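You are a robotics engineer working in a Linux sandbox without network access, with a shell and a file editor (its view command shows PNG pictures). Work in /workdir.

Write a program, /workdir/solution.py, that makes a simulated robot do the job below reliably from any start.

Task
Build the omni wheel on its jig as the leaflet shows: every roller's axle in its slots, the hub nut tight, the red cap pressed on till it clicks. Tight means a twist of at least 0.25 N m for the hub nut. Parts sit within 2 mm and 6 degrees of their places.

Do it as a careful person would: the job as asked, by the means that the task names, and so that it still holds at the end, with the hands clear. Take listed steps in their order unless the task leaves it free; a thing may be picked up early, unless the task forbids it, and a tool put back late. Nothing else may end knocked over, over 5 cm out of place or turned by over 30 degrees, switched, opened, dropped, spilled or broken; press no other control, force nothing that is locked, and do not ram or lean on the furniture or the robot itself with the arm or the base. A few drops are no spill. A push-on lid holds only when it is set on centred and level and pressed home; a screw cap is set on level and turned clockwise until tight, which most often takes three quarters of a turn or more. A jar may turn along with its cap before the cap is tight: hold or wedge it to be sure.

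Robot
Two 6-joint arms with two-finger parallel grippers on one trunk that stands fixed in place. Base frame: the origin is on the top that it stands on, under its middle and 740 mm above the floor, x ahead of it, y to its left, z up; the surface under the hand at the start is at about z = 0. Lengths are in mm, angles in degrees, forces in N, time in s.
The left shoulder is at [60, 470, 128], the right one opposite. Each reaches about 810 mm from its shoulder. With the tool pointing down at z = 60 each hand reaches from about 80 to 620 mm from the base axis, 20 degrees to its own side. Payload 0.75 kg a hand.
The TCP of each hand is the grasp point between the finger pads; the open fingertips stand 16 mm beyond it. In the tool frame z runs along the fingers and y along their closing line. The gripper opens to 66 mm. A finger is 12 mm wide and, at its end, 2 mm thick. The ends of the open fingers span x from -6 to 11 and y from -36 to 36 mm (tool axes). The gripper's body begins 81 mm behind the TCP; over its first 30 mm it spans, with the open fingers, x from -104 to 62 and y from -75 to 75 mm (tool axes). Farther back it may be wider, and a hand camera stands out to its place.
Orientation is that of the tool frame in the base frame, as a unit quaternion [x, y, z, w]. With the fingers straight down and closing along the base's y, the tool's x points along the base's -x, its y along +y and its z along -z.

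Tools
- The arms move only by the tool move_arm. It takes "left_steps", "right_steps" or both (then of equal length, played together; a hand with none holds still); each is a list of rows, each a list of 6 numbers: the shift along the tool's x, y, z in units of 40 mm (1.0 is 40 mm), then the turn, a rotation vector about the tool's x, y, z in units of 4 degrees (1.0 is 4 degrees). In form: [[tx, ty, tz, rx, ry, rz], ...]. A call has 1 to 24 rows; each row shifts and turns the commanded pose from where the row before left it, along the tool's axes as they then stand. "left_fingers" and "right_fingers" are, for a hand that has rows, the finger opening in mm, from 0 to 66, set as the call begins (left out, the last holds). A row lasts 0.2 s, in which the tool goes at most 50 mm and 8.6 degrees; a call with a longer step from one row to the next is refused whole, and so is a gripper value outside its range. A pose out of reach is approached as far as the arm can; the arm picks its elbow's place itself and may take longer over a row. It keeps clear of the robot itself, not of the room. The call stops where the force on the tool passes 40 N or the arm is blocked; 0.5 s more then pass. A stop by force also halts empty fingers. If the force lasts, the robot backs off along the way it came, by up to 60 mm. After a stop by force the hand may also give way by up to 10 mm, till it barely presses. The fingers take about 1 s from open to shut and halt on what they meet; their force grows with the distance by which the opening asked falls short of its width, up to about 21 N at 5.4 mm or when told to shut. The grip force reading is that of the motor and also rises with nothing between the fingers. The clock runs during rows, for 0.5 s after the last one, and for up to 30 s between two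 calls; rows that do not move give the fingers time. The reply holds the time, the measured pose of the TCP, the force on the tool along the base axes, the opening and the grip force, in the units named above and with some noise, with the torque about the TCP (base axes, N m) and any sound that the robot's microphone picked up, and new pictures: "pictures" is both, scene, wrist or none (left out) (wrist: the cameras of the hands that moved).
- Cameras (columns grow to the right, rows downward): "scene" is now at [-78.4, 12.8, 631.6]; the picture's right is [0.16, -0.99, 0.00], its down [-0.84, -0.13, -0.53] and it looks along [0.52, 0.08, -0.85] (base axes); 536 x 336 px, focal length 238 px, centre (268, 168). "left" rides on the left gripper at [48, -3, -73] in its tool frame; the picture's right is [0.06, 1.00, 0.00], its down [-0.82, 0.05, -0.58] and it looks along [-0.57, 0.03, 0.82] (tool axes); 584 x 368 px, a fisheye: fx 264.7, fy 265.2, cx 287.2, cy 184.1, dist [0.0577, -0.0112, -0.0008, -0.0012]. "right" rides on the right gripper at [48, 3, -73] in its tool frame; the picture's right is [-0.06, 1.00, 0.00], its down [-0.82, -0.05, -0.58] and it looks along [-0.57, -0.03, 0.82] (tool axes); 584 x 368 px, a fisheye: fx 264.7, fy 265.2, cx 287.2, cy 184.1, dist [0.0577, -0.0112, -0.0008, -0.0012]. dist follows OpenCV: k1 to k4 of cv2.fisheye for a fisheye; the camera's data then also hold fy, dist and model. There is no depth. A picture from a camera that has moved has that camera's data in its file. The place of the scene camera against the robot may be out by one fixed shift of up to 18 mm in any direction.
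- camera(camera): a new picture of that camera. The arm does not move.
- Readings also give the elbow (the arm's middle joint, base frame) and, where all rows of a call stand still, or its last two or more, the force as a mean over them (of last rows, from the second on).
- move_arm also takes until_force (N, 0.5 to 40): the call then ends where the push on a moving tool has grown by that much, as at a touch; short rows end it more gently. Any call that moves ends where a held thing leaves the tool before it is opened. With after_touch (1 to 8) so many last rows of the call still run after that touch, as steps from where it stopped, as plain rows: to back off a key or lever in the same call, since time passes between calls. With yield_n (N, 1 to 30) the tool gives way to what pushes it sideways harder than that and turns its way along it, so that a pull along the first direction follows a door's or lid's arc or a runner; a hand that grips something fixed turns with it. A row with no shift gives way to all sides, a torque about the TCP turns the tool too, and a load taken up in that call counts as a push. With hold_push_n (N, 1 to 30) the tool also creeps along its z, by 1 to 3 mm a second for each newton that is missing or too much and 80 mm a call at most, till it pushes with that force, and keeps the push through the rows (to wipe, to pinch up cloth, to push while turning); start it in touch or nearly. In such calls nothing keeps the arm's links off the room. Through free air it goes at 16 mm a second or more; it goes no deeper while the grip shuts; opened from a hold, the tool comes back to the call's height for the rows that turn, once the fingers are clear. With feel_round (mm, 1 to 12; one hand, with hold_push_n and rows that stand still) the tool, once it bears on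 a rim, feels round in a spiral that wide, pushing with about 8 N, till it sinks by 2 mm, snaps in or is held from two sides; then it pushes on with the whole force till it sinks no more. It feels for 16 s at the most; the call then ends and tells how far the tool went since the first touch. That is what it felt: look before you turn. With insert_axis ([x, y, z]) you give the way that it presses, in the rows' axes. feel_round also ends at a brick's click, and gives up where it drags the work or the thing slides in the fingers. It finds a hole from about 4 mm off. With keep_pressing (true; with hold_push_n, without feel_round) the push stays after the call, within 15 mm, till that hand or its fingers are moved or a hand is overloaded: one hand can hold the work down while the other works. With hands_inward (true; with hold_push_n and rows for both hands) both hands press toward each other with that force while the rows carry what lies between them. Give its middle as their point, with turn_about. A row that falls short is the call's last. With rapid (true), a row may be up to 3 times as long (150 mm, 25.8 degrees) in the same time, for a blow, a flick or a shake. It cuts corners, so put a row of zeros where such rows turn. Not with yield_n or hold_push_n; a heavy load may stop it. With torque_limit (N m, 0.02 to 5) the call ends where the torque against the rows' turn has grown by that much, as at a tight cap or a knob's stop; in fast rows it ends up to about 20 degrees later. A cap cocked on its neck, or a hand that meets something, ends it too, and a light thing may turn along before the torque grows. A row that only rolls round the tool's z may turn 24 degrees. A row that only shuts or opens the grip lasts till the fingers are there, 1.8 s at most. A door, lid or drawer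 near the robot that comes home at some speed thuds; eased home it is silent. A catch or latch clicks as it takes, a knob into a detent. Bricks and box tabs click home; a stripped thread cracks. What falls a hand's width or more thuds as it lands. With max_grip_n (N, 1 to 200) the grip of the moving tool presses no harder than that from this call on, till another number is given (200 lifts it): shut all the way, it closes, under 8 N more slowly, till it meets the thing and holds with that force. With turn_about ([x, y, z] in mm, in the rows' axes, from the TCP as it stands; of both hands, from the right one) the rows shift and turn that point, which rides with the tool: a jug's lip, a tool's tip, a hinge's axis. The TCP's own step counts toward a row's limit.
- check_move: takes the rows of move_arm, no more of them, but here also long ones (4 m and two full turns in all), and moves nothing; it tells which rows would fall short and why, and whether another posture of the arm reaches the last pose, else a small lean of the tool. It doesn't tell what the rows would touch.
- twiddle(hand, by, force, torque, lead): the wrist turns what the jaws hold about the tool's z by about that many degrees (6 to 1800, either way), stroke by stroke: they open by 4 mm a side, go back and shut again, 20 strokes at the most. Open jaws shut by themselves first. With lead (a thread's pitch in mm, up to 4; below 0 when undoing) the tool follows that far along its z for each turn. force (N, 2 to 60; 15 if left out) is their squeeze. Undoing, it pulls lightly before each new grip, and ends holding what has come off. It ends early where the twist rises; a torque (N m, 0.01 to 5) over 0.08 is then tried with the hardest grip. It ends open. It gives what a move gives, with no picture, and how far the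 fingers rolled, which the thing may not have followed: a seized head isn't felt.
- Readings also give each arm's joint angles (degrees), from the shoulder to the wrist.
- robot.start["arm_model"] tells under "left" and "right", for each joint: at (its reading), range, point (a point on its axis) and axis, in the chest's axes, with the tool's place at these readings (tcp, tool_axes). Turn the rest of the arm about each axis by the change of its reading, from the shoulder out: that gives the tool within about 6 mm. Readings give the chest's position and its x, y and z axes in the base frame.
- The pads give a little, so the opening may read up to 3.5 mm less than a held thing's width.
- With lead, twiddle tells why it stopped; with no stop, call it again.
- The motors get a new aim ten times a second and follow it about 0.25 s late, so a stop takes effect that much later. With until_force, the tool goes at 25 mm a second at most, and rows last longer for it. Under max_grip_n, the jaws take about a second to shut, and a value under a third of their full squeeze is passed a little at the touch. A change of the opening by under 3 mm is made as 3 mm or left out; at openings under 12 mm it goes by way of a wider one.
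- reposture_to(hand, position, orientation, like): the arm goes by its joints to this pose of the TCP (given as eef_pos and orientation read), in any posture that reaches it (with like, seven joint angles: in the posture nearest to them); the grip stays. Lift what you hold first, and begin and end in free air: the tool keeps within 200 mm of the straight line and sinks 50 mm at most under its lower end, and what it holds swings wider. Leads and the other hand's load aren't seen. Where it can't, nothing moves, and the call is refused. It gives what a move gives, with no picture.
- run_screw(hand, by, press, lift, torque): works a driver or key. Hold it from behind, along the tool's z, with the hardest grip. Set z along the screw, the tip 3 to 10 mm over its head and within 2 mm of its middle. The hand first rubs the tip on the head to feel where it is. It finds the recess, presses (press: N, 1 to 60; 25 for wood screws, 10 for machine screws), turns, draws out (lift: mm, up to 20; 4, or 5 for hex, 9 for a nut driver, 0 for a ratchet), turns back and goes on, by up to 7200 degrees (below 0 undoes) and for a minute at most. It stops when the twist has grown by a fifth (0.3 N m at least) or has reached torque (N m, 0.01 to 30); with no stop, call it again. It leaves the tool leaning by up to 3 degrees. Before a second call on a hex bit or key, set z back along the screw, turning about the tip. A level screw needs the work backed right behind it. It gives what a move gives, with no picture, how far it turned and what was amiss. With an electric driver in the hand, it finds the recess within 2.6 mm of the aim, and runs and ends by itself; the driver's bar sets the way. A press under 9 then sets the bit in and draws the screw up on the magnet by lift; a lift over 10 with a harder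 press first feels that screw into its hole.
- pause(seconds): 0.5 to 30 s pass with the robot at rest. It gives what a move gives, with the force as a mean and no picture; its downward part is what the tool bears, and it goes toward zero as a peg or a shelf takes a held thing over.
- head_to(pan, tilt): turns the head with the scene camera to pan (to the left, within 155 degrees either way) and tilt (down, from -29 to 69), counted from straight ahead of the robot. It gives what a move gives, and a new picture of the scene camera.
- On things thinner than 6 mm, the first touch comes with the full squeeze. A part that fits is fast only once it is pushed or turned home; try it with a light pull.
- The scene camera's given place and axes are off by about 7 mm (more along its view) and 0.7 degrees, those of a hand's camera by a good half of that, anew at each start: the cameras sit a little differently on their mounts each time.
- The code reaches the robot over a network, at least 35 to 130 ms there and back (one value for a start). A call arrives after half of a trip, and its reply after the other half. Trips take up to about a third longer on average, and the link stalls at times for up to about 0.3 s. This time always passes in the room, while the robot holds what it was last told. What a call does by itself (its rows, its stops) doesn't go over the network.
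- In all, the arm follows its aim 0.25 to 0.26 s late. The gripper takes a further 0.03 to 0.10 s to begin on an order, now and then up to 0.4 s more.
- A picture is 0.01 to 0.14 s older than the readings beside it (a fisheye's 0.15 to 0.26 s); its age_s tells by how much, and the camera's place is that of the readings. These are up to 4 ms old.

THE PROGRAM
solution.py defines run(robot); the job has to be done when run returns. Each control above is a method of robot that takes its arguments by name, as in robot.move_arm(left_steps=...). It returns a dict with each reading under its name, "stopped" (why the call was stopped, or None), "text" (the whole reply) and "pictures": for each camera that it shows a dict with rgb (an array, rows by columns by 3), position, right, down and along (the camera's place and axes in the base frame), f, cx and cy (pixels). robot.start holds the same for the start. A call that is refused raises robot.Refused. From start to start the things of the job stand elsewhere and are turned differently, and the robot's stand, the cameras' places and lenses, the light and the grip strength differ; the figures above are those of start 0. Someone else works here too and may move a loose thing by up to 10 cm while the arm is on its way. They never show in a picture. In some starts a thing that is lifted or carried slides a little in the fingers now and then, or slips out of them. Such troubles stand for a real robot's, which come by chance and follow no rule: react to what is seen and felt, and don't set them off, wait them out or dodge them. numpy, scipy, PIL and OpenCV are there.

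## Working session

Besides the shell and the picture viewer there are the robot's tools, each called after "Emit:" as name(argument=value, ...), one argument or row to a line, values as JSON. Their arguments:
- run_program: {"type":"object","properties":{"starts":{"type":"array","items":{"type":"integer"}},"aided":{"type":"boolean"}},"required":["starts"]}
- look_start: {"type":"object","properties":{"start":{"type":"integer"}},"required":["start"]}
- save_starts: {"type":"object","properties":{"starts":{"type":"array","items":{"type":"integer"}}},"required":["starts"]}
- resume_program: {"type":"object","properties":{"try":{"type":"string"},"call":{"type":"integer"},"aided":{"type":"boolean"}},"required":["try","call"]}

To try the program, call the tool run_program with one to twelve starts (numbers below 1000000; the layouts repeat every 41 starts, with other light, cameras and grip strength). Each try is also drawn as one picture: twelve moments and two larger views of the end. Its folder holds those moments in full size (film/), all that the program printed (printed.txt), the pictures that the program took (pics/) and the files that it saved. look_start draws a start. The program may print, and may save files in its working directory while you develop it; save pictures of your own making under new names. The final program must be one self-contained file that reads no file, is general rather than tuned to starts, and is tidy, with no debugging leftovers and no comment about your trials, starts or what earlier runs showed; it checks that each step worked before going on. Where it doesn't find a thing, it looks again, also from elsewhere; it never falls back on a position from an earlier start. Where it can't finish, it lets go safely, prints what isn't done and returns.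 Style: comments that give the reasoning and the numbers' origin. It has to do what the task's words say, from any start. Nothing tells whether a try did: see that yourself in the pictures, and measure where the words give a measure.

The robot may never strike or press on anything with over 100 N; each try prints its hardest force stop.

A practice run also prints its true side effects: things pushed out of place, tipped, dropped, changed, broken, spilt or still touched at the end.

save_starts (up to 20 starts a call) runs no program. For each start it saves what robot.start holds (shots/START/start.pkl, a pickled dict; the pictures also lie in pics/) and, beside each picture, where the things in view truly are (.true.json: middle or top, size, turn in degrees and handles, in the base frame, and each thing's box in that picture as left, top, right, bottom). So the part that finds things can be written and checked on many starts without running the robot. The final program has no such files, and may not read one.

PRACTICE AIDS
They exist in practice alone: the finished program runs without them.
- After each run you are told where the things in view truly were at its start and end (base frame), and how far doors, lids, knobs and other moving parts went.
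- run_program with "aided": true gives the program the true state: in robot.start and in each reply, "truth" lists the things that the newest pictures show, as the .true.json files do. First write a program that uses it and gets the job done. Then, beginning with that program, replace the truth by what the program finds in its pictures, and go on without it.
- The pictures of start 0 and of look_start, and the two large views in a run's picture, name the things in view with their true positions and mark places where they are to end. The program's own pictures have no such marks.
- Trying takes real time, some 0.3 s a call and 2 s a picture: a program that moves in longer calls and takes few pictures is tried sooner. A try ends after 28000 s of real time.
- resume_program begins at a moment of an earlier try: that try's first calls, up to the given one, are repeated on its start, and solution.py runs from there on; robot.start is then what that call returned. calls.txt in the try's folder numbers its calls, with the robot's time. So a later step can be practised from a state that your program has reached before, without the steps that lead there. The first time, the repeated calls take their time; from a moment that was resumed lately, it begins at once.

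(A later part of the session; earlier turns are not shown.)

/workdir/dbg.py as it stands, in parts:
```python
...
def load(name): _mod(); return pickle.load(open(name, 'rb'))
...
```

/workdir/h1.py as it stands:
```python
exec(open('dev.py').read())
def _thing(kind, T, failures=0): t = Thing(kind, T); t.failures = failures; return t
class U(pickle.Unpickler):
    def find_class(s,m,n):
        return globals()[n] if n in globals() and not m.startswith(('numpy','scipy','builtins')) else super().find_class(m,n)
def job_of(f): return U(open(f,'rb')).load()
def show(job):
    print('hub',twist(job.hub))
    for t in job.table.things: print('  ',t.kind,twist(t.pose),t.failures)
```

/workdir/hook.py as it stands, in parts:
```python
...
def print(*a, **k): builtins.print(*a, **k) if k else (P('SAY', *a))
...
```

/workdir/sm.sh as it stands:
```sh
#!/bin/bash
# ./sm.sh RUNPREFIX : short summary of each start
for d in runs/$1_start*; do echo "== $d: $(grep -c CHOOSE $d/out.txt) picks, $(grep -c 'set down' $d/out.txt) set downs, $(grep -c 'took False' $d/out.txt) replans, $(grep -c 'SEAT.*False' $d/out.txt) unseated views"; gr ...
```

Emit:
run_program(
  starts=[5,12,16,19,22,23,31,34,36,40],
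  aided=true,
)

```text
start 5: the program ran to its end; ended at 1091 s after 676 calls; force stops 0; side effects: none; picture: runs/036_start5/film.png
truly, at the start (base frame, mm): rubber roller middle [124.0, 97.0, 12.0], turned -176.0 degrees; rubber roller middle [291.0, 453.0, 12.0], turned 69.0 degrees; rubber roller middle [383.0, 379.0, 12.0], turned 50.0 degrees; rubber roller middle [239.0, 336.0, 12.0], turned 120.0 degrees; rubber roller middle [386.0, 61.0, 12.0], turned 173.0 degrees; rubber roller middle [119.0, -69.0, 12.0], turned -167.0 degrees; rubber roller middle [112.0, 39.0, 12.0], turned 29.0 degrees; rubber roller middle [370.0, -17.0, 12.0], turned 162.0 degrees; rubber roller middle [455.0, -211.0, 12.0], turned 145.0 degrees; rubber roller middle [94.0, -135.0, 12.0], turned 6.0 degrees; middle plate middle [74.0, 281.0, 18.0], turned -8.0 degrees; cover plate middle [181.0, -322.0, 9.0], turned -137.0 degrees; hub nut middle [366.0, -224.0, 6.0], turned -39.0 degrees; thread cap middle [396.0, 304.0, 7.0], turned -174.0 degrees; roller rack middle [290.0, -120.0, 10.0], turned -90.0 degrees; hub plate middle [248.0, 50.0, 66.0], turned -90.0 degrees
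truly, at the end (base frame, mm): rubber roller middle [211.0, 83.0, 44.0], turned -129.0 degrees; rubber roller middle [268.0, 97.0, 44.0], turned -21.0 degrees; rubber roller middle [232.0, 2.0, 71.0], turned -20.0 degrees; rubber roller middle [293.0, 78.0, 71.0], turned 124.0 degrees; rubber roller middle [290.0, 19.0, 71.0], turned 52.0 degrees; rubber roller middle [301.0, 48.0, 44.0], turned -93.0 degrees; rubber roller middle [263.0, 1.0, 44.0], turned 15.0 degrees; rubber roller middle [207.0, 22.0, 44.0], turned 123.0 degrees; rubber roller middle [237.0, 99.0, 71.0], turned -164.0 degrees; rubber roller middle [200.0, 52.0, 71.0], turned 88.0 degrees; middle plate middle [250.0, 50.0, 65.0], turned -20.0 degrees; cover plate middle [251.0, 52.0, 83.0], turned -21.0 degrees; hub nut middle [250.0, 50.0, 98.0], turned -26.0 degrees; thread cap middle [250.0, 50.0, 113.0], turned 143.0 degrees; roller rack middle [290.0, 220.0, 10.0], turned -90.0 degrees; roller rack middle [290.0, -120.0, 10.0], turned -90.0 degrees

start 12: the program ran to its end; ended at 1105 s after 734 calls; force stops 0; side effects: none; picture: runs/036_start12/film.png
truly, at the start (base frame, mm): rubber roller middle [411.0, -183.0, 12.0], turned 81.0 degrees; rubber roller middle [398.0, -17.0, 12.0], turned 81.0 degrees; rubber roller middle [204.0, -158.0, 12.0], turned -82.0 degrees; rubber roller middle [95.0, 54.0, 12.0], turned -109.0 degrees; rubber roller middle [181.0, 127.0, 12.0], turned 50.0 degrees; rubber roller middle [157.0, 59.0, 12.0], turned 176.0 degrees; rubber roller middle [311.0, -394.0, 12.0], turned 130.0 degrees; rubber roller middle [382.0, -408.0, 12.0], turned 156.0 degrees; rubber roller middle [414.0, -97.0, 12.0], turned 120.0 degrees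; rubber roller middle [142.0, -227.0, 12.0], turned -37.0 degrees; middle plate middle [127.0, 264.0, 18.0], turned -170.0 degrees; cover plate middle [334.0, -535.0, 9.0], turned 135.0 degrees; hub nut middle [479.0, -419.0, 6.0], turned 14.0 degrees; thread cap middle [413.0, 166.0, 7.0], turned -46.0 degrees; roller rack middle [340.0, -270.0, 10.0], turned -90.0 degrees; hub plate middle [298.0, -100.0, 66.0], turned -90.0 degrees
truly, at the end (base frame, mm): rubber roller middle [313.0, -149.0, 44.0], turned -165.0 degrees; rubber roller middle [351.0, -102.0, 44.0], turned -93.0 degrees; rubber roller middle [339.0, -133.0, 71.0], turned -129.0 degrees; rubber roller middle [249.0, -99.0, 71.0], turned 87.0 degrees; rubber roller middle [282.0, -148.0, 71.0], turned 159.0 degrees; rubber roller middle [286.0, -52.0, 71.0], turned -165.0 degrees; rubber roller middle [260.0, -69.0, 44.0], turned -129.0 degrees; rubber roller middle [258.0, -128.0, 44.0], turned 123.0 degrees; rubber roller middle [343.0, -73.0, 71.0], turned -57.0 degrees; middle plate middle [300.0, -100.0, 65.0], turned 123.0 degrees; cover plate middle [300.0, -102.0, 83.0], turned -166.0 degrees; hub nut middle [300.0, -100.0, 98.0], turned 8.0 degrees; thread cap middle [300.0, -100.0, 113.0], turned -101.0 degrees; roller rack middle [340.0, -270.0, 10.0], turned -90.0 degrees; hub plate middle [298.0, -100.0, 66.0], turned -93.0 degrees

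start 16: the program ran to its end; ended at 1028 s after 677 calls; force stops 0; side effects: none; picture: runs/036_start16/film.png
truly, at the start (base frame, mm): rubber roller middle [318.0, 145.0, 12.0], turned -155.0 degrees; rubber roller middle [54.0, 273.0, 12.0], turned 55.0 degrees; rubber roller middle [127.0, 67.0, 12.0], turned 32.0 degrees; rubber roller middle [389.0, 146.0, 12.0], turned 171.0 degrees; rubber roller middle [452.0, 329.0, 12.0], turned 156.0 degrees; rubber roller middle [150.0, 139.0, 12.0], turned 2.0 degrees; rubber roller middle [112.0, -31.0, 12.0], turned 61.0 degrees; rubber roller middle [351.0, -28.0, 12.0], turned -174.0 degrees; rubber roller middle [330.0, -131.0, 16.0], turned -179.0 degrees; rubber roller middle [387.0, -193.0, 12.0], turned 178.0 degrees; middle plate middle [300.0, 373.0, 18.0], turned -168.0 degrees; cover plate middle [212.0, -287.0, 9.0], turned 99.0 degrees; hub nut middle [357.0, -333.0, 6.0], turned -100.0 degrees; thread cap middle [357.0, 75.0, 7.0], turned 60.0 degrees; hub plate middle [248.0, 50.0, 66.0], turned -90.0 degrees; roller rack middle [290.0, 220.0, 10.0], turned -90.0 degrees
truly, at the end (base frame, mm): rubber roller middle [268.0, 97.0, 44.0], turned 160.0 degrees; rubber roller middle [199.0, 53.0, 71.0], turned 87.0 degrees; rubber roller middle [210.0, 82.0, 44.0], turned 52.0 degrees; rubber roller middle [301.0, 48.0, 44.0], turned 87.0 degrees; rubber roller middle [292.0, 78.0, 71.0], turned 123.0 degrees; rubber roller middle [207.0, 22.0, 44.0], turned -56.0 degrees; rubber roller middle [290.0, 18.0, 71.0], turned 51.0 degrees; rubber roller middle [264.0, 1.0, 44.0], turned -164.0 degrees; rubber roller middle [237.0, 99.0, 71.0], turned -165.0 degrees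; rubber roller middle [232.0, 2.0, 71.0], turned 160.0 degrees; middle plate middle [250.0, 50.0, 65.0], turned 123.0 degrees; cover plate middle [251.0, 48.0, 83.0], turned -164.0 degrees; hub nut middle [250.0, 50.0, 98.0], turned -58.0 degrees; thread cap middle [250.0, 50.0, 113.0], turned 21.0 degrees; roller rack middle [290.0, 220.0, 10.0], turned -90.0 degrees; roller rack middle [239.0, -124.0, 10.0], turned -89.0 degrees

start 19: the program ran to its end; ended at 1143 s after 753 calls; force stops 0; side effects: none; picture: runs/036_start19/film.png
truly, at the start (base frame, mm): rubber roller middle [413.0, 19.0, 12.0], turned -31.0 degrees; rubber roller middle [74.0, 200.0, 12.0], turned -11.0 degrees; rubber roller middle [422.0, 127.0, 12.0], turned -177.0 degrees; rubber roller middle [329.0, -1.0, 12.0], turned -13.0 degrees; rubber roller middle [525.0, 365.0, 12.0], turned -164.0 degrees; rubber roller middle [168.0, 202.0, 12.0], turned -84.0 degrees; rubber roller middle [180.0, -114.0, 12.0], turned -90.0 degrees; rubber roller middle [111.0, 10.0, 12.0], turned 88.0 degrees; rubber roller middle [578.0, -182.0, 12.0], turned -58.0 degrees; rubber roller middle [491.0, -181.0, 12.0], turned -103.0 degrees; middle plate middle [232.0, 484.0, 18.0], turned 49.0 degrees; cover plate middle [324.0, -263.0, 9.0], turned 91.0 degrees; hub nut middle [228.0, 71.0, 6.0], turned 167.0 degrees; thread cap middle [395.0, 167.0, 7.0], turned -177.0 degrees; hub plate middle [298.0, 100.0, 66.0], turned -90.0 degrees; roller rack middle [340.0, -70.0, 10.0], turned -90.0 degrees
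truly, at the end (base frame, mm): rubber roller middle [258.0, 72.0, 44.0], turned -57.0 degrees; rubber roller middle [261.0, 132.0, 44.0], turned 51.0 degrees; rubber roller middle [318.0, 147.0, 44.0], turned 159.0 degrees; rubber roller middle [313.0, 51.0, 44.0], turned 15.0 degrees; rubber roller middle [282.0, 52.0, 71.0], turned 159.0 degrees; rubber roller middle [351.0, 97.0, 44.0], turned -93.0 degrees; rubber roller middle [342.0, 128.0, 71.0], turned -56.0 degrees; rubber roller middle [249.0, 103.0, 71.0], turned 87.0 degrees; rubber roller middle [286.0, 149.0, 71.0], turned 15.0 degrees; rubber roller middle [339.0, 67.0, 71.0], turned -129.0 degrees; middle plate middle [300.0, 100.0, 65.0], turned -21.0 degrees; cover plate middle [298.0, 101.0, 83.0], turned 51.0 degrees; hub nut middle [300.0, 100.0, 98.0], turned 139.0 degrees; thread cap middle [300.0, 100.0, 113.0], turned 157.0 degrees; roller rack middle [340.0, 270.0, 10.0], turned -90.0 degrees; hub plate middle [298.0, 100.0, 66.0], turned -93.0 degrees

start 22: the program ran to its end; ended at 1038 s after 676 calls; force stops 0; side effects: none; picture: runs/036_start22/film.png
truly, at the start (base frame, mm): rubber roller middle [460.0, -42.0, 12.0], turned -165.0 degrees; rubber roller middle [554.0, 213.0, 12.0], turned 62.0 degrees; rubber roller middle [391.0, -10.0, 12.0], turned -94.0 degrees; rubber roller middle [72.0, -101.0, 12.0], turned -31.0 degrees; rubber roller middle [303.0, 31.0, 12.0], turned 90.0 degrees; rubber roller middle [155.0, -340.0, 12.0], turned 156.0 degrees; rubber roller middle [150.0, -165.0, 12.0], turned -11.0 degrees; rubber roller middle [417.0, -105.0, 12.0], turned -14.0 degrees; rubber roller middle [77.0, -176.0, 12.0], turned 60.0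 degrees; rubber roller middle [501.0, -350.0, 12.0], turned 174.0 degrees; middle plate middle [293.0, 265.0, 18.0], turned 121.0 degrees; cover plate middle [340.0, -408.0, 9.0], turned -177.0 degrees; hub nut middle [423.0, -183.0, 6.0], turned -65.0 degrees; thread cap middle [412.0, 282.0, 7.0], turned -129.0 degrees; roller rack middle [340.0, -270.0, 10.0], turned -90.0 degrees; hub plate middle [298.0, -100.0, 66.0], turned -90.0 degrees
truly, at the end (base frame, mm): rubber roller middle [313.0, -149.0, 44.0], turned -164.0 degrees; rubber roller middle [249.0, -99.0, 71.0], turned 88.0 degrees; rubber roller middle [343.0, -73.0, 71.0], turned -56.0 degrees; rubber roller middle [260.0, -69.0, 44.0], turned 52.0 degrees; rubber roller middle [283.0, -148.0, 71.0], turned 160.0 degrees; rubber roller middle [258.0, -129.0, 44.0], turned -56.0 degrees; rubber roller middle [340.0, -131.0, 71.0], turned 51.0 degrees; rubber roller middle [286.0, -51.0, 71.0], turned -164.0 degrees; middle plate middle [300.0, -100.0, 65.0], turned 52.0 degrees; cover plate middle [301.0, -102.0, 83.0], turned -164.0 degrees; hub nut middle [300.0, -100.0, 98.0], turned -111.0 degrees; thread cap middle [300.0, -100.0, 113.0], turned 147.0 degrees; roller rack middle [340.0, -270.0, 10.0], turned -90.0 degrees; hub plate middle [298.0, -100.0, 66.0], turned -92.0 degrees

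start 23: the program ran to its end; ended at 1003 s after 679 calls; force stops 0; side effects: none; picture: runs/036_start23/film.png
truly, at the start (base frame, mm): rubber roller middle [119.0, 211.0, 12.0], turned -5.0 degrees; rubber roller middle [86.0, 283.0, 12.0], turned 41.0 degrees; rubber roller middle [372.0, 225.0, 16.0], turned -165.0 degrees; rubber roller middle [410.0, -46.0, 12.0], turned -151.0 degrees; rubber roller middle [314.0, 349.0, 12.0], turned -122.0 degrees; rubber roller middle [452.0, -225.0, 12.0], turned 17.0 degrees; rubber roller middle [337.0, 156.0, 12.0], turned 3.0 degrees; rubber roller middle [312.0, -197.0, 12.0], turned 7.0 degrees; rubber roller middle [555.0, -297.0, 12.0], turned 108.0 degrees; rubber roller middle [414.0, 106.0, 12.0], turned 55.0 degrees; middle plate middle [445.0, 392.0, 18.0], turned -96.0 degrees; cover plate middle [115.0, -210.0, 9.0], turned 5.0 degrees; hub nut middle [275.0, -259.0, 6.0], turned 56.0 degrees; thread cap middle [169.0, 65.0, 7.0], turned -162.0 degrees; roller rack middle [340.0, -120.0, 10.0], turned -90.0 degrees; hub plate middle [298.0, 50.0, 66.0], turned -90.0 degrees
truly, at the end (base frame, mm): rubber roller middle [351.0, 47.0, 44.0], turned 87.0 degrees; rubber roller middle [249.0, 53.0, 71.0], turned 87.0 degrees; rubber roller middle [343.0, 77.0, 71.0], turned 123.0 degrees; rubber roller middle [313.0, 1.0, 44.0], turned -165.0 degrees; rubber roller middle [286.0, 99.0, 71.0], turned -165.0 degrees; rubber roller middle [339.0, 17.0, 71.0], turned 51.0 degrees; rubber roller middle [318.0, 97.0, 44.0], turned -21.0 degrees; rubber roller middle [257.0, 22.0, 44.0], turned -57.0 degrees; rubber roller middle [282.0, 2.0, 71.0], turned 159.0 degrees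; rubber roller middle [261.0, 83.0, 44.0], turned 51.0 degrees; middle plate middle [300.0, 50.0, 65.0], turned -165.0 degrees; cover plate middle [302.0, 50.0, 83.0], turned -93.0 degrees; hub nut middle [300.0, 50.0, 98.0], turned -11.0 degrees; thread cap middle [300.0, 50.0, 113.0], turned -145.0 degrees; roller rack middle [340.0, 221.0, 10.0], turned -90.0 degrees; roller rack middle [340.0, -120.0, 10.0], turned -90.0 degrees

start 31: the program ran to its end; ended at 998 s after 658 calls; force stops 0; side effects: none; picture: runs/036_start31/film.png
truly, at the start (base frame, mm): rubber roller middle [441.0, 11.0, 12.0], turned 102.0 degrees; rubber roller middle [391.0, 8.0, 12.0], turned 105.0 degrees; rubber roller middle [163.0, -3.0, 12.0], turned -60.0 degrees; rubber roller middle [446.0, -179.0, 12.0], turned -28.0 degrees; rubber roller middle [426.0, -92.0, 12.0], turned -131.0 degrees; rubber roller middle [182.0, -74.0, 12.0], turned -4.0 degrees; rubber roller middle [505.0, -351.0, 12.0], turned 160.0 degrees; rubber roller middle [141.0, -156.0, 12.0], turned -85.0 degrees; rubber roller middle [481.0, -425.0, 12.0], turned 68.0 degrees; rubber roller middle [367.0, -371.0, 12.0], turned 69.0 degrees; middle plate middle [177.0, 257.0, 18.0], turned 156.0 degrees; cover plate middle [231.0, -474.0, 9.0], turned 115.0 degrees; hub nut middle [148.0, -289.0, 6.0], turned 147.0 degrees; thread cap middle [332.0, 158.0, 7.0], turned 55.0 degrees; roller rack middle [340.0, -270.0, 10.0], turned -90.0 degrees; hub plate middle [298.0, -100.0, 66.0], turned -90.0 degrees
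truly, at the end (base frame, mm): rubber roller middle [281.0, -147.0, 71.0], turned 159.0 degrees; rubber roller middle [258.0, -128.0, 44.0], turned 123.0 degrees; rubber roller middle [260.0, -69.0, 44.0], turned 52.0 degrees; rubber roller middle [313.0, -149.0, 44.0], turned -165.0 degrees; rubber roller middle [287.0, -51.0, 71.0], turned -165.0 degrees; rubber roller middle [340.0, -132.0, 71.0], turned -129.0 degrees; rubber roller middle [249.0, -97.0, 71.0], turned 87.0 degrees; rubber roller middle [343.0, -72.0, 71.0], turned 123.0 degrees; middle plate middle [300.0, -100.0, 65.0], turned 123.0 degrees; cover plate middle [301.0, -102.0, 83.0], turned -165.0 degrees; hub nut middle [300.0, -100.0, 98.0], turned 140.0 degrees; thread cap middle [300.0, -100.0, 113.0], turned -9.0 degrees; roller rack middle [340.0, -270.0, 10.0], turned -90.0 degrees; hub plate middle [298.0, -100.0, 66.0], turned -93.0 degrees

start 34: the program ran to its end; ended at 993 s after 674 calls; force stops 0; side effects: none; picture: runs/036_start34/film.png
truly, at the start (base frame, mm): rubber roller middle [425.0, -79.0, 12.0], turned -152.0 degrees; rubber roller middle [125.0, 42.0, 12.0], turned -165.0 degrees; rubber roller middle [470.0, 325.0, 12.0], turned 99.0 degrees; rubber roller middle [384.0, 348.0, 12.0], turned 38.0 degrees; rubber roller middle [189.0, -52.0, 12.0], turned -12.0 degrees; rubber roller middle [173.0, -142.0, 12.0], turned 129.0 degrees; rubber roller middle [452.0, -243.0, 12.0], turned 113.0 degrees; rubber roller middle [371.0, -367.0, 12.0], turned -152.0 degrees; rubber roller middle [410.0, 89.0, 12.0], turned 31.0 degrees; rubber roller middle [358.0, -167.0, 16.0], turned -179.0 degrees; middle plate middle [180.0, 298.0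, 18.0], turned 104.0 degrees; cover plate middle [135.0, -311.0, 9.0], turned 18.0 degrees; hub nut middle [492.0, -310.0, 6.0], turned 9.0 degrees; thread cap middle [184.0, -6.0, 7.0], turned 60.0 degrees; hub plate middle [298.0, 0.0, 66.0], turned -90.0 degrees; roller rack middle [340.0, -170.0, 10.0], turned -90.0 degrees
truly, at the end (base frame, mm): rubber roller middle [314.0, -49.0, 44.0], turned -165.0 degrees; rubber roller middle [260.0, 32.0, 44.0], turned -129.0 degrees; rubber roller middle [250.0, 3.0, 71.0], turned 87.0 degrees; rubber roller middle [286.0, 49.0, 71.0], turned 15.0 degrees; rubber roller middle [340.0, -32.0, 71.0], turned -129.0 degrees; rubber roller middle [257.0, -28.0, 44.0], turned 123.0 degrees; rubber roller middle [282.0, -48.0, 71.0], turned 159.0 degrees; rubber roller middle [351.0, -3.0, 44.0], turned -93.0 degrees; rubber roller middle [319.0, 47.0, 44.0], turned -21.0 degrees; rubber roller middle [342.0, 28.0, 71.0], turned -57.0 degrees; middle plate middle [300.0, 0.0, 65.0], turned 123.0 degrees; cover plate middle [302.0, 0.0, 83.0], turned -93.0 degrees; hub nut middle [300.0, 0.0, 98.0], turned -3.0 degrees; thread cap middle [300.0, 0.0, 113.0], turned 19.0 degrees; roller rack middle [340.0, -170.0, 10.0], turned -90.0 degrees; roller rack middle [340.0, 170.0, 10.0], turned -90.0 degrees

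start 36: the program ran to its end; ended at 1029 s after 681 calls; force stops 0; side effects: none; picture: runs/036_start36/film.png
truly, at the start (base frame, mm): rubber roller middle [342.0, 206.0, 12.0], turned -104.0 degrees; rubber roller middle [524.0, 442.0, 12.0], turned 177.0 degrees; rubber roller middle [149.0, 218.0, 12.0], turned 58.0 degrees; rubber roller middle [165.0, 345.0, 12.0], turned 100.0 degrees; rubber roller middle [425.0, 164.0, 12.0], turned 43.0 degrees; rubber roller middle [401.0, 91.0, 12.0], turned -44.0 degrees; rubber roller middle [188.0, 83.0, 12.0], turned 142.0 degrees; rubber roller middle [169.0, -23.0, 12.0], turned -131.0 degrees; rubber roller middle [514.0, -270.0, 12.0], turned -162.0 degrees; rubber roller middle [352.0, -181.0, 12.0], turned 7.0 degrees; middle plate middle [287.0, 433.0, 18.0], turned -21.0 degrees; cover plate middle [179.0, -269.0, 9.0], turned -174.0 degrees; hub nut middle [410.0, 22.0, 6.0], turned -137.0 degrees; thread cap middle [458.0, 403.0, 7.0], turned 132.0 degrees; roller rack middle [340.0, -70.0, 10.0], turned -90.0 degrees; roller rack middle [340.0, 270.0, 10.0], turned -90.0 degrees
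truly, at the end (base frame, mm): rubber roller middle [261.0, 132.0, 44.0], turned -129.0 degrees; rubber roller middle [343.0, 128.0, 71.0], turned 123.0 degrees; rubber roller middle [340.0, 68.0, 71.0], turned 51.0 degrees; rubber roller middle [249.0, 103.0, 71.0], turned 87.0 degrees; rubber roller middle [314.0, 51.0, 44.0], turned 15.0 degrees; rubber roller middle [257.0, 73.0, 44.0], turned -57.0 degrees; rubber roller middle [318.0, 147.0, 44.0], turned 159.0 degrees; rubber roller middle [351.0, 98.0, 44.0], turned -93.0 degrees; rubber roller middle [282.0, 52.0, 71.0], turned -21.0 degrees; rubber roller middle [286.0, 149.0, 71.0], turned 15.0 degrees; middle plate middle [300.0, 100.0, 65.0], turned -93.0 degrees; cover plate middle [302.0, 100.0, 83.0], turned -93.0 degrees; hub nut middle [300.0, 100.0, 98.0], turned 156.0 degrees; thread cap middle [300.0, 100.0, 113.0], turned 69.0 degrees; roller rack middle [340.0, 270.0, 10.0], turned -90.0 degrees; hub plate middle [298.0, 100.0, 66.0], turned -93.0 degrees

start 40: the program ran to its end; ended at 1014 s after 669 calls; force stops 0; side effects: none; picture: runs/036_start40/film.png
truly, at the start (base frame, mm): rubber roller middle [130.0, 18.0, 12.0], turned -170.0 degrees; rubber roller middle [411.0, 68.0, 12.0], turned 117.0 degrees; rubber roller middle [156.0, 152.0, 12.0], turned 87.0 degrees; rubber roller middle [536.0, 197.0, 12.0], turned 148.0 degrees; rubber roller middle [100.0, 206.0, 12.0], turned 60.0 degrees; rubber roller middle [137.0, -340.0, 12.0], turned -150.0 degrees; rubber roller middle [275.0, -263.0, 12.0], turned -45.0 degrees; rubber roller middle [445.0, -89.0, 12.0], turned 20.0 degrees; rubber roller middle [126.0, -155.0, 12.0], turned -9.0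 degrees; rubber roller middle [41.0, -140.0, 12.0], turned 74.0 degrees; middle plate middle [290.0, 380.0, 18.0], turned 145.0 degrees; cover plate middle [479.0, -399.0, 9.0], turned -175.0 degrees; hub nut middle [354.0, -360.0, 6.0], turned 174.0 degrees; thread cap middle [401.0, 250.0, 7.0], turned 110.0 degrees; roller rack middle [340.0, -170.0, 10.0], turned -90.0 degrees; roller rack middle [340.0, 170.0, 10.0], turned -90.0 degrees
truly, at the end (base frame, mm): rubber roller middle [317.0, 48.0, 44.0], turned 160.0 degrees; rubber roller middle [260.0, 31.0, 44.0], turned 52.0 degrees; rubber roller middle [342.0, 28.0, 71.0], turned 123.0 degrees; rubber roller middle [286.0, 49.0, 71.0], turned 15.0 degrees; rubber roller middle [249.0, 3.0, 71.0], turned 88.0 degrees; rubber roller middle [340.0, -31.0, 71.0], turned 51.0 degrees; rubber roller middle [351.0, -3.0, 44.0], turned -92.0 degrees; rubber roller middle [314.0, -49.0, 44.0], turned 15.0 degrees; rubber roller middle [282.0, -47.0, 71.0], turned -21.0 degrees; rubber roller middle [258.0, -28.0, 44.0], turned 123.0 degrees; middle plate middle [300.0, 0.0, 65.0], turned 123.0 degrees; cover plate middle [302.0, 0.0, 83.0], turned -92.0 degrees; hub nut middle [300.0, 0.0, 98.0], turned 166.0 degrees; thread cap middle [300.0, 0.0, 113.0], turned -71.0 degrees; roller rack middle [340.0, -170.0, 10.0], turned -90.0 degrees; roller rack middle [340.0, 170.0, 10.0], turned -90.0 degrees
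```

```bash
cd /workdir && ./sm.sh 036 | grep -v -E "END cpu|is built"; for d in runs/036_start*; do grep twists $d/out.txt | tail -2 | cut -c1-150; done
```

```text
== runs/036_start12: 15 picks, 1 set downs, 0 replans, 0 unseated views
[697 1061s]    pressed False [1.8, 3.7, 16.2] ([300.0, -100.0, 114.0], -102.0, 0)
[728 1092s]    pressed True [6.5, 7.4, 27.7] ([300.0, -101.0, 113.0], -101.0, 4)
== runs/036_start16: 16 picks, 2 set downs, 0 replans, 1 unseated views
[671 1014s]    pressed True [1.1, -7.0, 22.4] ([250.0, 50.0, 113.0], 21.0, 1)
== runs/036_start19: 19 picks, 3 set downs, 1 replans, 0 unseated views
[256 456s] SAY   [256] STOP stopped in row 7 (left hand): the held thing left the tool; the commanded pose is now the measured one
[256 456s] SAY the left arm was stopped: stopped in row 7 (left hand): the held thing left the tool; the commanded pose is now the measured one
[261 462s] SAY truth []
[748 1133s]    pressed True [0.0, 2.3, 24.3] ([300.0, 100.0, 113.0], 157.0, 1)
== runs/036_start22: 15 picks, 1 set downs, 0 replans, 0 unseated views
[642 997s]    pressed False [3.7, 5.4, 18.9] ([300.0, -100.0, 114.0], 148.0, 0)
[670 1025s]    pressed True [3.4, 3.9, 25.2] ([300.0, -100.0, 113.0], 147.0, 3)
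== runs/036_start23: 15 picks, 1 set downs, 0 replans, 0 unseated views
[674 993s]    pressed True [5.5, -7.9, 12.1] ([300.0, 50.0, 113.0], -145.0, 1)
== runs/036_start31: 17 picks, 1 set downs, 2 replans, 1 unseated views
[653 988s]    pressed True [1.1, 0.9, 15.4] ([300.0, -100.0, 113.0], -9.0, 1)
== runs/036_start34: 17 picks, 2 set downs, 1 replans, 0 unseated views
[361 600s] PEEK roller [ 363.65 -167.14   12.98   -2.27    0.07  179.48]
[363 603s] SAY no roller could be reached
[366 607s] SAY truth []
[668 982s]    pressed True [1.9, 2.9, 14.5] ([300.0, 0.0, 113.0], 19.0, 1)
== runs/036_start36: 15 picks, 1 set downs, 0 replans, 1 unseated views
[676 1019s]    pressed True [4.0, -0.1, 14.8] ([300.0, 100.0, 113.0], 69.0, 1)
== runs/036_start40: 14 picks, 0 set downs, 0 replans, 0 unseated views
[662 998s]    pressed True [-0.7, -0.3, 23.8] ([300.0, 0.0, 113.0], -71.0, 1)
== runs/036_start5: 16 picks, 1 set downs, 1 replans, 1 unseated views
[380 681s] SEARCH roller
[670 1076s]    pressed True [2.9, -7.4, 13.1] ([250.0, 50.0, 113.0], 143.0, 2)
[627 954s]    twists 57 [0.01, 0.01, 0.05] [0.02, 0.02, 0.05, 0.08, 0.04, 0.24, 0.37, 0.43, 0.43] q6 160
[636 964s]    twists 6 [0.01, 0.02, 0.15] [0.01, 0.02, 0.15, 0.22, 0.34, 0.45] q6 -142
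[587 932s]    twists 41 [0.0, 0.02, 0.04] [0.03, 0.04, 0.03, 0.03, 0.02, 0.03, 0.08, 0.04, 0.06] q6 162
[636 973s]    twists 46 [0.04, 0.01, 0.07] [0.06, 0.05, 0.06, 0.08, 0.04, 0.06, 0.13, 0.33, 0.48] q6 101
[694 1069s]    twists 55 [0.06, 0.04, 0.06] [0.08, 0.09, 0.06, 0.12, 0.08, 0.07, 0.05, 0.1, 0.33] q6 158
[709 1087s]    twists 6 [0.02, 0.08, 0.3] [0.02, 0.08, 0.3, 0.38, 0.45, 0.47] q6 -146
[518 846s]    twists 49 [0.01, 0.04, 0.01] [0.01, 0.05, 0.06, 0.05, 0.1, 0.06, 0.06, 0.07, 0.04] q6 159
[578 901s]    twists 56 [0.02, 0.01, 0.08] [0.0, 0.01, 0.04, 0.08, 0.02, 0.06, 0.22, 0.33, 0.44] q6 158
[631 938s]    twists 56 [0.03, 0.0, 0.04] [0.04, 0.03, 0.07, 0.04, 0.05, 0.04, 0.23, 0.3, 0.41] q6 159
[638 946s]    twists 3 [0.02, 0.01, 0.46] [0.02, 0.01, 0.46] q6 -153
[541 855s]    twists 55 [0.01, 0.01, 0.04] [0.04, 0.01, 0.04, 0.06, 0.01, 0.03, 0.08, 0.01, 0.05] q6 158
[595 902s]    twists 50 [0.04, 0.01, 0.05] [0.03, 0.04, 0.08, 0.14, 0.2, 0.25, 0.35, 0.29, 0.44] q6 115
[573 886s]    twists 55 [0.02, 0.02, 0.04] [0.0, 0.03, 0.04, 0.03, 0.05, 0.07, 0.06, 0.02, 0.05] q6 159
[633 938s]    twists 51 [0.0, 0.02, 0.08] [0.06, 0.05, 0.08, 0.19, 0.28, 0.34, 0.37, 0.39, 0.46] q6 118
[634 964s]    twists 55 [0.0, 0.0, 0.11] [0.13, 0.1, 0.07, 0.14, 0.07, 0.05, 0.08, 0.05, 0.24] q6 159
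[647 980s]    twists 4 [0.05, 0.02, 0.4] [0.05, 0.02, 0.4, 0.52] q6 -151
[562 891s]    twists 55 [0.0, 0.01, 0.04] [0.07, 0.06, 0.06, 0.07, 0.05, 0.03, 0.0, 0.07, 0.04] q6 158
[613 935s]    twists 47 [0.03, 0.02, 0.08] [0.06, 0.07, 0.03, 0.02, 0.07, 0.24, 0.32, 0.38, 0.48] q6 100
[582 980s]    twists 52 [0.03, 0.05, 0.03] [0.05, 0.04, 0.07, 0.06, 0.01, 0.08, 0.04, 0.08, 0.05] q6 163
[638 1034s]    twists 47 [0.01, 0.03, 0.09] [0.06, 0.0, 0.08, 0.07, 0.05, 0.12, 0.31, 0.41, 0.51] q6 104
```

View /workdir/runs/036_start16/film.png

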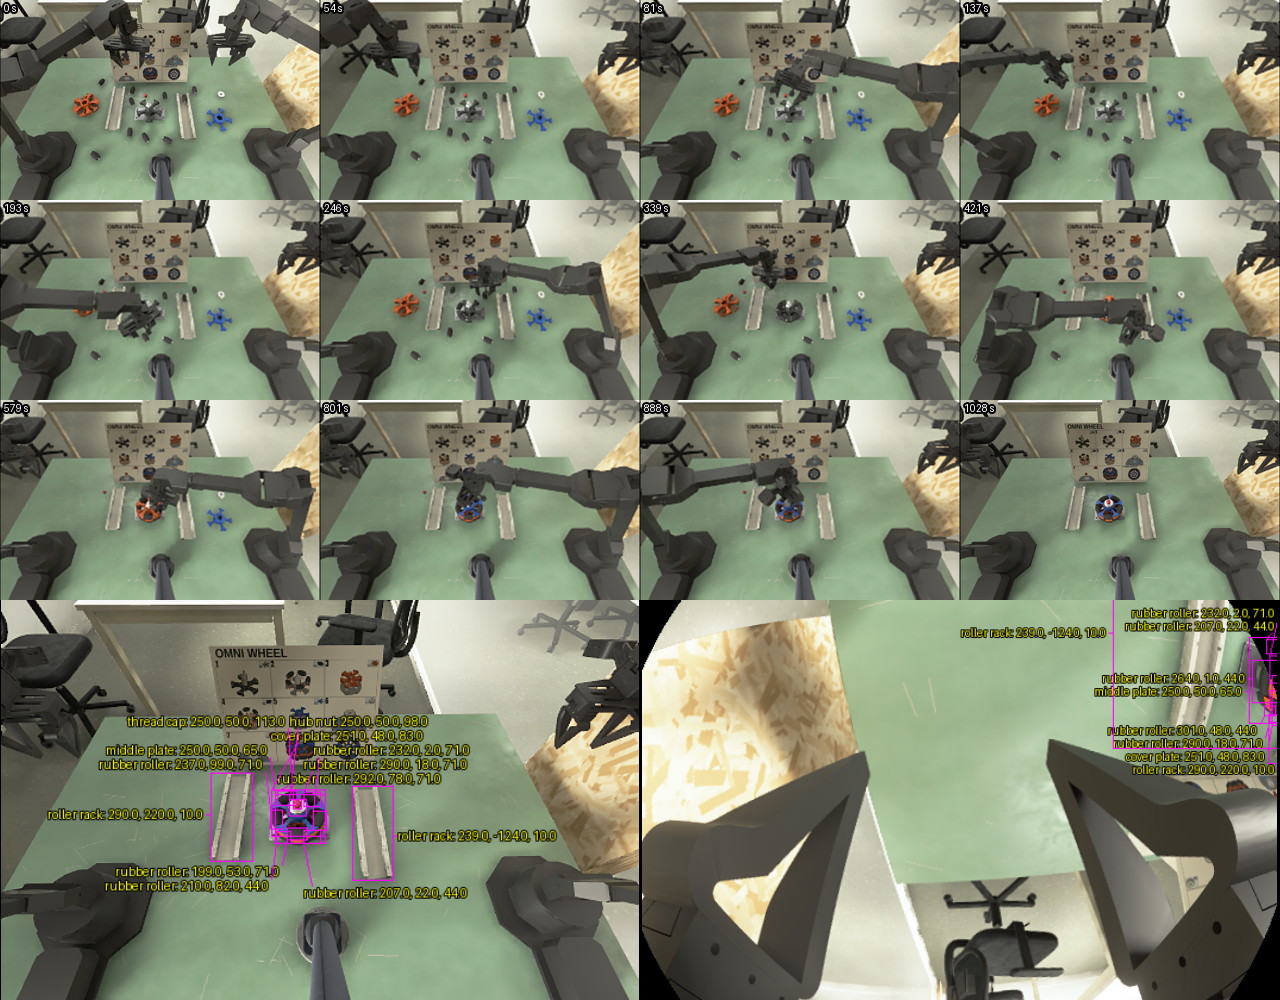

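```bash
cd /workdir && ls runs/036_start16 | head -30 | tr '\n' ' '; cat h6.py; cat dbg.py | head -70; grep -n -E "CHOOSE|spot|took|set down" runs/036_start16/out.txt | sed -n 1,70p | cut -c1-150
```

```text
calls.txt d001.jpg d002.jpg d003.jpg d004.jpg d005.jpg film film.png job0.pkl job118.pkl job150.pkl job176.pkl job202.pkl job205.pkl job232.pkl job266.pkl job298.pkl job326.pkl job356.pkl job375.pkl job406.pkl job413.pkl job43.pkl job466.pkl job493.pkl job637.pkl job64.pkl job675.pkl job90.pkl log.pkl exec(open('h1.py').read())
def frames(run, lo=0, hi=10**9):
    """(call, picture, job, truth) for each hand picture of a run"""
    L = pickle.load(open(run + '/log.pkl', 'rb'))
    jobs = {int(f.split('job')[-1][:-4]): f for f in glob.glob(run + '/job*.pkl')}
    calls = [n for n, (name, k, r) in enumerate(L) if name == 'camera' and k['camera'] in SIDES]
    fs = [f for f in sorted(glob.glob(run + '/pics/*.png'), key=lambda f: int(f.split('/')[-1].split('_')[0])) if 'scene' not in f and not f.split('/')[-1].startswith('000')]
    assert len(fs) == len(calls), (len(fs), len(calls))
    cache_ = {}
    for n, f in zip(calls, fs):
        if not lo <= n <= hi: continue
        j = max(k for k in jobs if k < n)
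        if j not in cache_: cache_ = {j: job_of(jobs[j])}
        job = cache_[j]; side = L[n][1]['camera']; a = job.arms[SIDES.index(side)]
        for m in range(n, 0, -1):
            if side + '_grip_width' in L[m][2]: op = L[m][2][side + '_grip_width']; break
        p = Picture(loadp(f)); q = a.inverse(p.given @ inv(a.mount)); T = a.tool_at(q); p.camera = T @ a.camera
        p.blockers.append((jaws(op), T, 1.)); p.name = f
        yield n, p, job, L[n][2].get('truth', [])


# ---- development only ----
import pickle, time, builtins
np.set_printoptions(suppress=True, linewidth=200, precision=2)
LOG = []
class Spy:
    def __init__(s, robot): s.r = robot; s.start = robot.start; s.Refused = robot.Refused; s.n = 0; s.truth = robot.start.get('truth', []); s.t = 0; LOG.append(('start', {}, {k: v for k, v in robot.start.items() if k != 'pictures'}))
    def __getattr__(s, name):
        f = getattr(s.r, name)
        def g(**k):
            s.n += 1; r = f(**k); s.t = r.get('t', s.t)
            if r.get('truth'): s.truth = r['truth']
            LOG.append((name, k, {a: b for a, b in r.items() if a != 'pictures'}))
            if r.get('stopped'): print(f'  [{s.n}] STOP', r['stopped'][:150])
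            return r
        return g
def savelog(): pickle.dump(LOG, open('log.pkl', 'wb'))
def down(x, y, z, yaw=0, pitch=0, roll=0): return pose(x, y, z, rz=yaw) @ pose(ry=180) @ pose(ry=pitch) @ pose(rx=roll)
def draw(pic, items, k=2, g=.75):
    im = cv2.resize((255 * (pic.rgb[..., ::-1] / 255.) ** g).astype(np.uint8), None, fx=k, fy=k, interpolation=cv2.INTER_CUBIC)
    for j, (shape, T, *bl) in enumerate(items):
        e = pic.visible_edges(shape, T, *bl)
        if len(e):
            for u, v in pic.pixels(apply(T, e[:, :3])): cv2.circle(im, (int(((u + .5) * k - .5) * 16), int(((v + .5) * k - .5) * 16)), 10, [(0, 255, 255), (255, 0, 255), (255, 255, 0)][j % 3], -1, cv2.LINE_AA, 4)
    return np.ascontiguousarray(im[::-1, ::-1] if pic.dist is not None else im)
def jmove(a, goal, **k):
    q0, q1 = a.q, a.joints_for(goal); n = int(np.ceil(max(abs(q1 - q0).max() / 3.5, 2)))
    return a.follow([q0 + (q1 - q0) * s for s in np.r_[np.arange(1, n) / n, 1 - .3 / n, 1]], **k)
import sys, types
def _mod():
    m = types.ModuleType(__name__); m.__dict__.update(globals()); sys.modules[__name__] = m
def dump(obj, name): _mod(); pickle.dump(obj, open(name, 'wb'))
def load(name): _mod(); return pickle.load(open(name, 'rb'))
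Spy.__reduce__ = lambda s: (int, ())
4:[16 31s]    spot +roller[316. 151.] +roller[388. 157.] +roller[129.  61.] +roller[120. -38.] +roller[360. -21.] +roller[ 406. -185.] +roller[ 345. -
5:[16 31s]    spot +cover[ 221. -287.] +roller[151. 141.] 
6:[18 46s]    spot +roller[ 52. 276.] +roller[450. 338.] 
7:[20 50s]    spot +middle[299. 380.] 
11:[37 97s]    spot +nut[ 356. -335.] 
13:[43 110s] CHOOSE cap left [355.37  77.2   -0.55  -0.  ] grip 0 cost 0.03 lean 0 of 1 cpu 0.0
17:[55 134s]  took True 16.7
19:[64 148s]  set down [382.01 300.67  -1.49   0.2   -0.29   0.  ]
20:[64 148s] CHOOSE roller left [313.27 145.18  12.11  24.64] grip 0 cost 0.18 lean 0 of 10 cpu 1.5
24:[74 167s]  took True 22.9
39:[90 187s] CHOOSE roller left [121.93  65.98  13.09  33.61] grip 0 cost 0.27 lean 3 of 9 cpu 1.4
43:[102 208s]  took True 22.9
58:[118 227s] CHOOSE roller right [346.19 -30.31  12.66   7.07] grip 0 cost 0.13 lean 1 of 8 cpu 1.0
62:[132 254s]  took True 22.9
77:[150 277s] CHOOSE roller left [145.46 138.61  12.84   2.23] grip 0 cost 0.17 lean 0 of 7 cpu 0.8
81:[161 300s]  took True 22.9
96:[176 321s] CHOOSE roller left [385.24 144.02  12.52  -9.17] grip 0 cost 0.03 lean 0 of 6 cpu 0.2
100:[187 339s]  took True 22.9
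122:[205 366s] CHOOSE middle left [296.28 373.6    0.58  29.7 ] grip 0 cost 0.05 lean 0 of 1 cpu 0.1
126:[215 384s]  took True 42.7
137:[232 409s] CHOOSE roller left [108.53 -33.    12.59  60.71] grip 0 cost 1.19 lean 9 of 5 cpu 2.1
141:[244 431s]  took True 22.7
156:[266 460s] CHOOSE roller left [ 49.5  273.69  14.37  53.99] grip 0 cost 0.07 lean 0 of 4 cpu 1.1
160:[281 484s]  took True 22.9
175:[298 507s] CHOOSE roller left [448.04 328.4   11.72 153.65] grip 0 cost 0.47 lean 9 of 3 cpu 0.9
179:[310 527s]  took True 22.7
194:[326 549s] CHOOSE roller right [ 384.63 -194.18   12.88  178.56] grip 0 cost 0.08 lean 0 of 2 cpu 0.8
198:[339 573s]  took True 22.9
213:[356 594s] CHOOSE roller right [ 326.61 -131.57   17.5     1.72] grip 13 cost 0.31 lean 0 of 1 cpu 0.5
217:[366 611s]  took True 48.8
219:[375 625s]  set down [121.76 -39.02  14.24  -0.02   0.09  29.73]
220:[375 625s] CHOOSE roller left [121.76 -39.02  14.24  29.73] grip 0 cost 0.14 lean 0 of 1 cpu 0.4
224:[392 656s]  took True 22.9
249:[413 697s] CHOOSE cover right [ 210.3  -289.37    1.63    8.81] grip 3 cost 0.53 lean 12 of 1 cpu 0.2
253:[424 715s]  took True 51.7
276:[466 770s] CHOOSE nut right [ 354.28 -337.52   -1.72   -0.01] grip 2 cost 0.45 lean 11 of 1 cpu 0.1
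280:[477 787s]  took True 36.4
320:[637 976s] CHOOSE cap left [380.66 302.65  -3.    -0.  ] grip 0 cost 0.04 lean 1 of 1 cpu 0.3
324:[646 989s]  took True 16.4
```

```bash
cd /workdir && cat > t5.py <<'E'
import pickle, sys, numpy as np
L = pickle.load(open(sys.argv[1] + '/log.pkl', 'rb'))
last = {}
for n, (name, k, r) in enumerate(L):
    for t in r.get('truth', []) or []:
        if t['name'] == 'roller rack':
            key = t['centre'][1] > 50
            c = np.array(t['centre'])
            if key not in last or abs(c - last[key][0]).max() > 1:
                print(n, name, r.get('t'), c, t['yaw'], 'last seen', last.get(key, (0, 0, 0))[1:])
            last[key] = c, n, r.get('t')
E
python3 t5.py runs/036_start16; python3 - <<'E'
import pickle, numpy as np
L = pickle.load(open('/workdir/runs/036_start16/log.pkl', 'rb'))
for n in range(322, 378):
    name,k,r=L[n]
    if 'right_eef_pos' in r: print(n,name,r['t'],r['right_eef_pos'],r['right_force'],r['right_grip_width'], r.get('heard'))
E
```

```text
0 start 0.0 [290. 220.  10.] -90.0 last seen (0, 0)
1 move_arm 4.5 [ 240. -124.   10.] -89.0 last seen (0, 0)
322 move_arm 544.4 [281.5, -467.0, 261.6] [0.1, 1.4, 0.2] 65.7 None
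323 move_arm 545.1 [281.5, -467.0, 261.6] [0.1, -0.2, -0.2] 65.7 None
324 move_arm 546.1 [281.5, -467.0, 261.6] [-0.3, -0.1, 0.3] 65.7 None
325 move_arm 548.8 [281.5, -467.0, 261.6] [-0.1, 1.0, 0.5] 65.7 None
327 move_arm 554.6 [281.5, -467.0, 261.6] [-0.3, -0.1, 0.2] 65.7 None
328 move_arm 558.9 [390.0, -191.1, 91.6] [-1.4, -2.0, -1.6] 43.7 None
330 move_arm 561.4 [389.1, -190.3, 49.0] [-0.6, 0.5, -0.4] 43.7 None
332 move_arm 563.7 [390.8, -188.0, 31.0] [2.6, 3.6, 0.6] 43.7 None
333 move_arm 564.9 [390.1, -189.2, 30.8] [-1.3, -0.5, -0.8] 43.7 None
334 move_arm 566.0 [390.8, -189.4, 31.0] [2.5, 2.8, 0.9] 43.7 None
335 move_arm 567.9 [388.5, -190.1, 24.7] [-0.5, 0.3, -1.0] 43.7 None
336 move_arm 569.3 [388.1, -190.4, 20.1] [2.9, 1.6, -0.1] 43.7 None
337 move_arm 570.4 [388.5, -191.0, 20.1] [2.3, 2.2, -0.4] 22.9 None
338 move_arm 572.6 [388.4, -191.5, 57.6] [-0.1, -0.7, -1.2] 22.9 None
340 move_arm 576.7 [231.7, 3.5, 114.2] [-1.7, -3.3, -1.3] 22.9 None
342 move_arm 579.0 [232.1, 4.2, 93.2] [0.1, 0.4, -0.6] 22.9 None
344 move_arm 580.6 [231.7, 4.2, 90.6] [-0.8, -4.5, -1.2] 22.9 None
345 move_arm 582.0 [232.6, 4.4, 89.2] [1.2, 3.3, 1.6] 22.9 None
346 move_arm 583.1 [232.1, 4.2, 89.4] [-2.0, -3.5, -1.6] 22.9 None
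347 move_arm 584.3 [232.6, 4.3, 88.5] [0.6, 1.9, 0.0] 22.9 None
349 move_arm 585.6 [232.6, 4.2, 88.6] [-0.7, -3.1, -1.3] 22.9 None
350 move_arm 586.8 [232.3, 4.5, 88.3] [-0.4, 0.1, -1.5] 22.9 None
351 move_arm 588.4 [231.7, 4.2, 82.3] [0.0, 0.2, -0.6] 22.9 None
352 move_arm 589.5 [231.6, 3.9, 80.7] [-0.8, -5.7, -1.7] 22.9 None
353 move_arm 590.2 [231.6, 3.9, 80.9] [-0.1, -1.7, -1.1] 22.9 None
354 move_arm 591.2 [231.5, 4.1, 81.1] [-2.5, -4.7, -2.0] 31.9 None
355 move_arm 594.0 [231.4, 3.7, 117.6] [1.1, 4.1, 0.8] 31.9 None
357 move_arm 598.9 [327.1, -131.6, 96.9] [0.1, -1.0, -1.7] 61.7 None
359 move_arm 601.5 [326.4, -132.1, 54.2] [-2.2, -4.3, -0.7] 61.7 None
361 move_arm 603.9 [329.6, -130.1, 37.8] [1.5, 2.4, 0.1] 61.7 None
362 move_arm 605.8 [327.8, -132.1, 32.4] [-1.7, -2.9, 0.1] 61.7 None
363 move_arm 607.1 [327.3, -133.0, 26.7] [1.6, 2.2, -0.7] 61.7 None
364 move_arm 608.6 [327.2, -132.8, 26.9] [0.6, 0.9, -0.7] 48.8 None
365 move_arm 610.7 [326.9, -134.2, 65.3] [3.2, 3.6, 0.2] 48.8 None
367 move_arm 614.0 [124.0, -39.9, 66.6] [-0.4, 1.2, -0.5] 48.8 None
368 move_arm 616.2 [124.1, -36.7, 31.1] [0.9, 3.4, -0.9] 48.8 None
369 move_arm 618.1 [123.8, -38.7, 24.4] [-0.6, -3.1, 0.3] 48.8 None
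370 move_arm 619.5 [123.8, -38.5, 24.4] [-0.5, 0.1, 0.1] 48.8 None
371 move_arm 620.8 [124.1, -38.6, 24.4] [-0.5, -3.7, 1.7] 48.8 None
372 move_arm 621.6 [123.8, -38.3, 24.4] [-0.1, 1.8, 0.2] 48.8 None
373 move_arm 622.5 [124.6, -38.1, 24.5] [0.4, 2.1, 0.5] 59.8 None
374 move_arm 625.3 [124.9, -37.7, 60.6] [0.3, 5.0, -0.1] 59.8 None
376 move_arm 631.6 [283.7, -463.3, 261.8] [4.1, 0.3, 3.5] 65.9 None
377 move_arm 632.8 [280.0, -467.6, 262.6] [-0.7, 0.9, -1.2] 65.9 None
```

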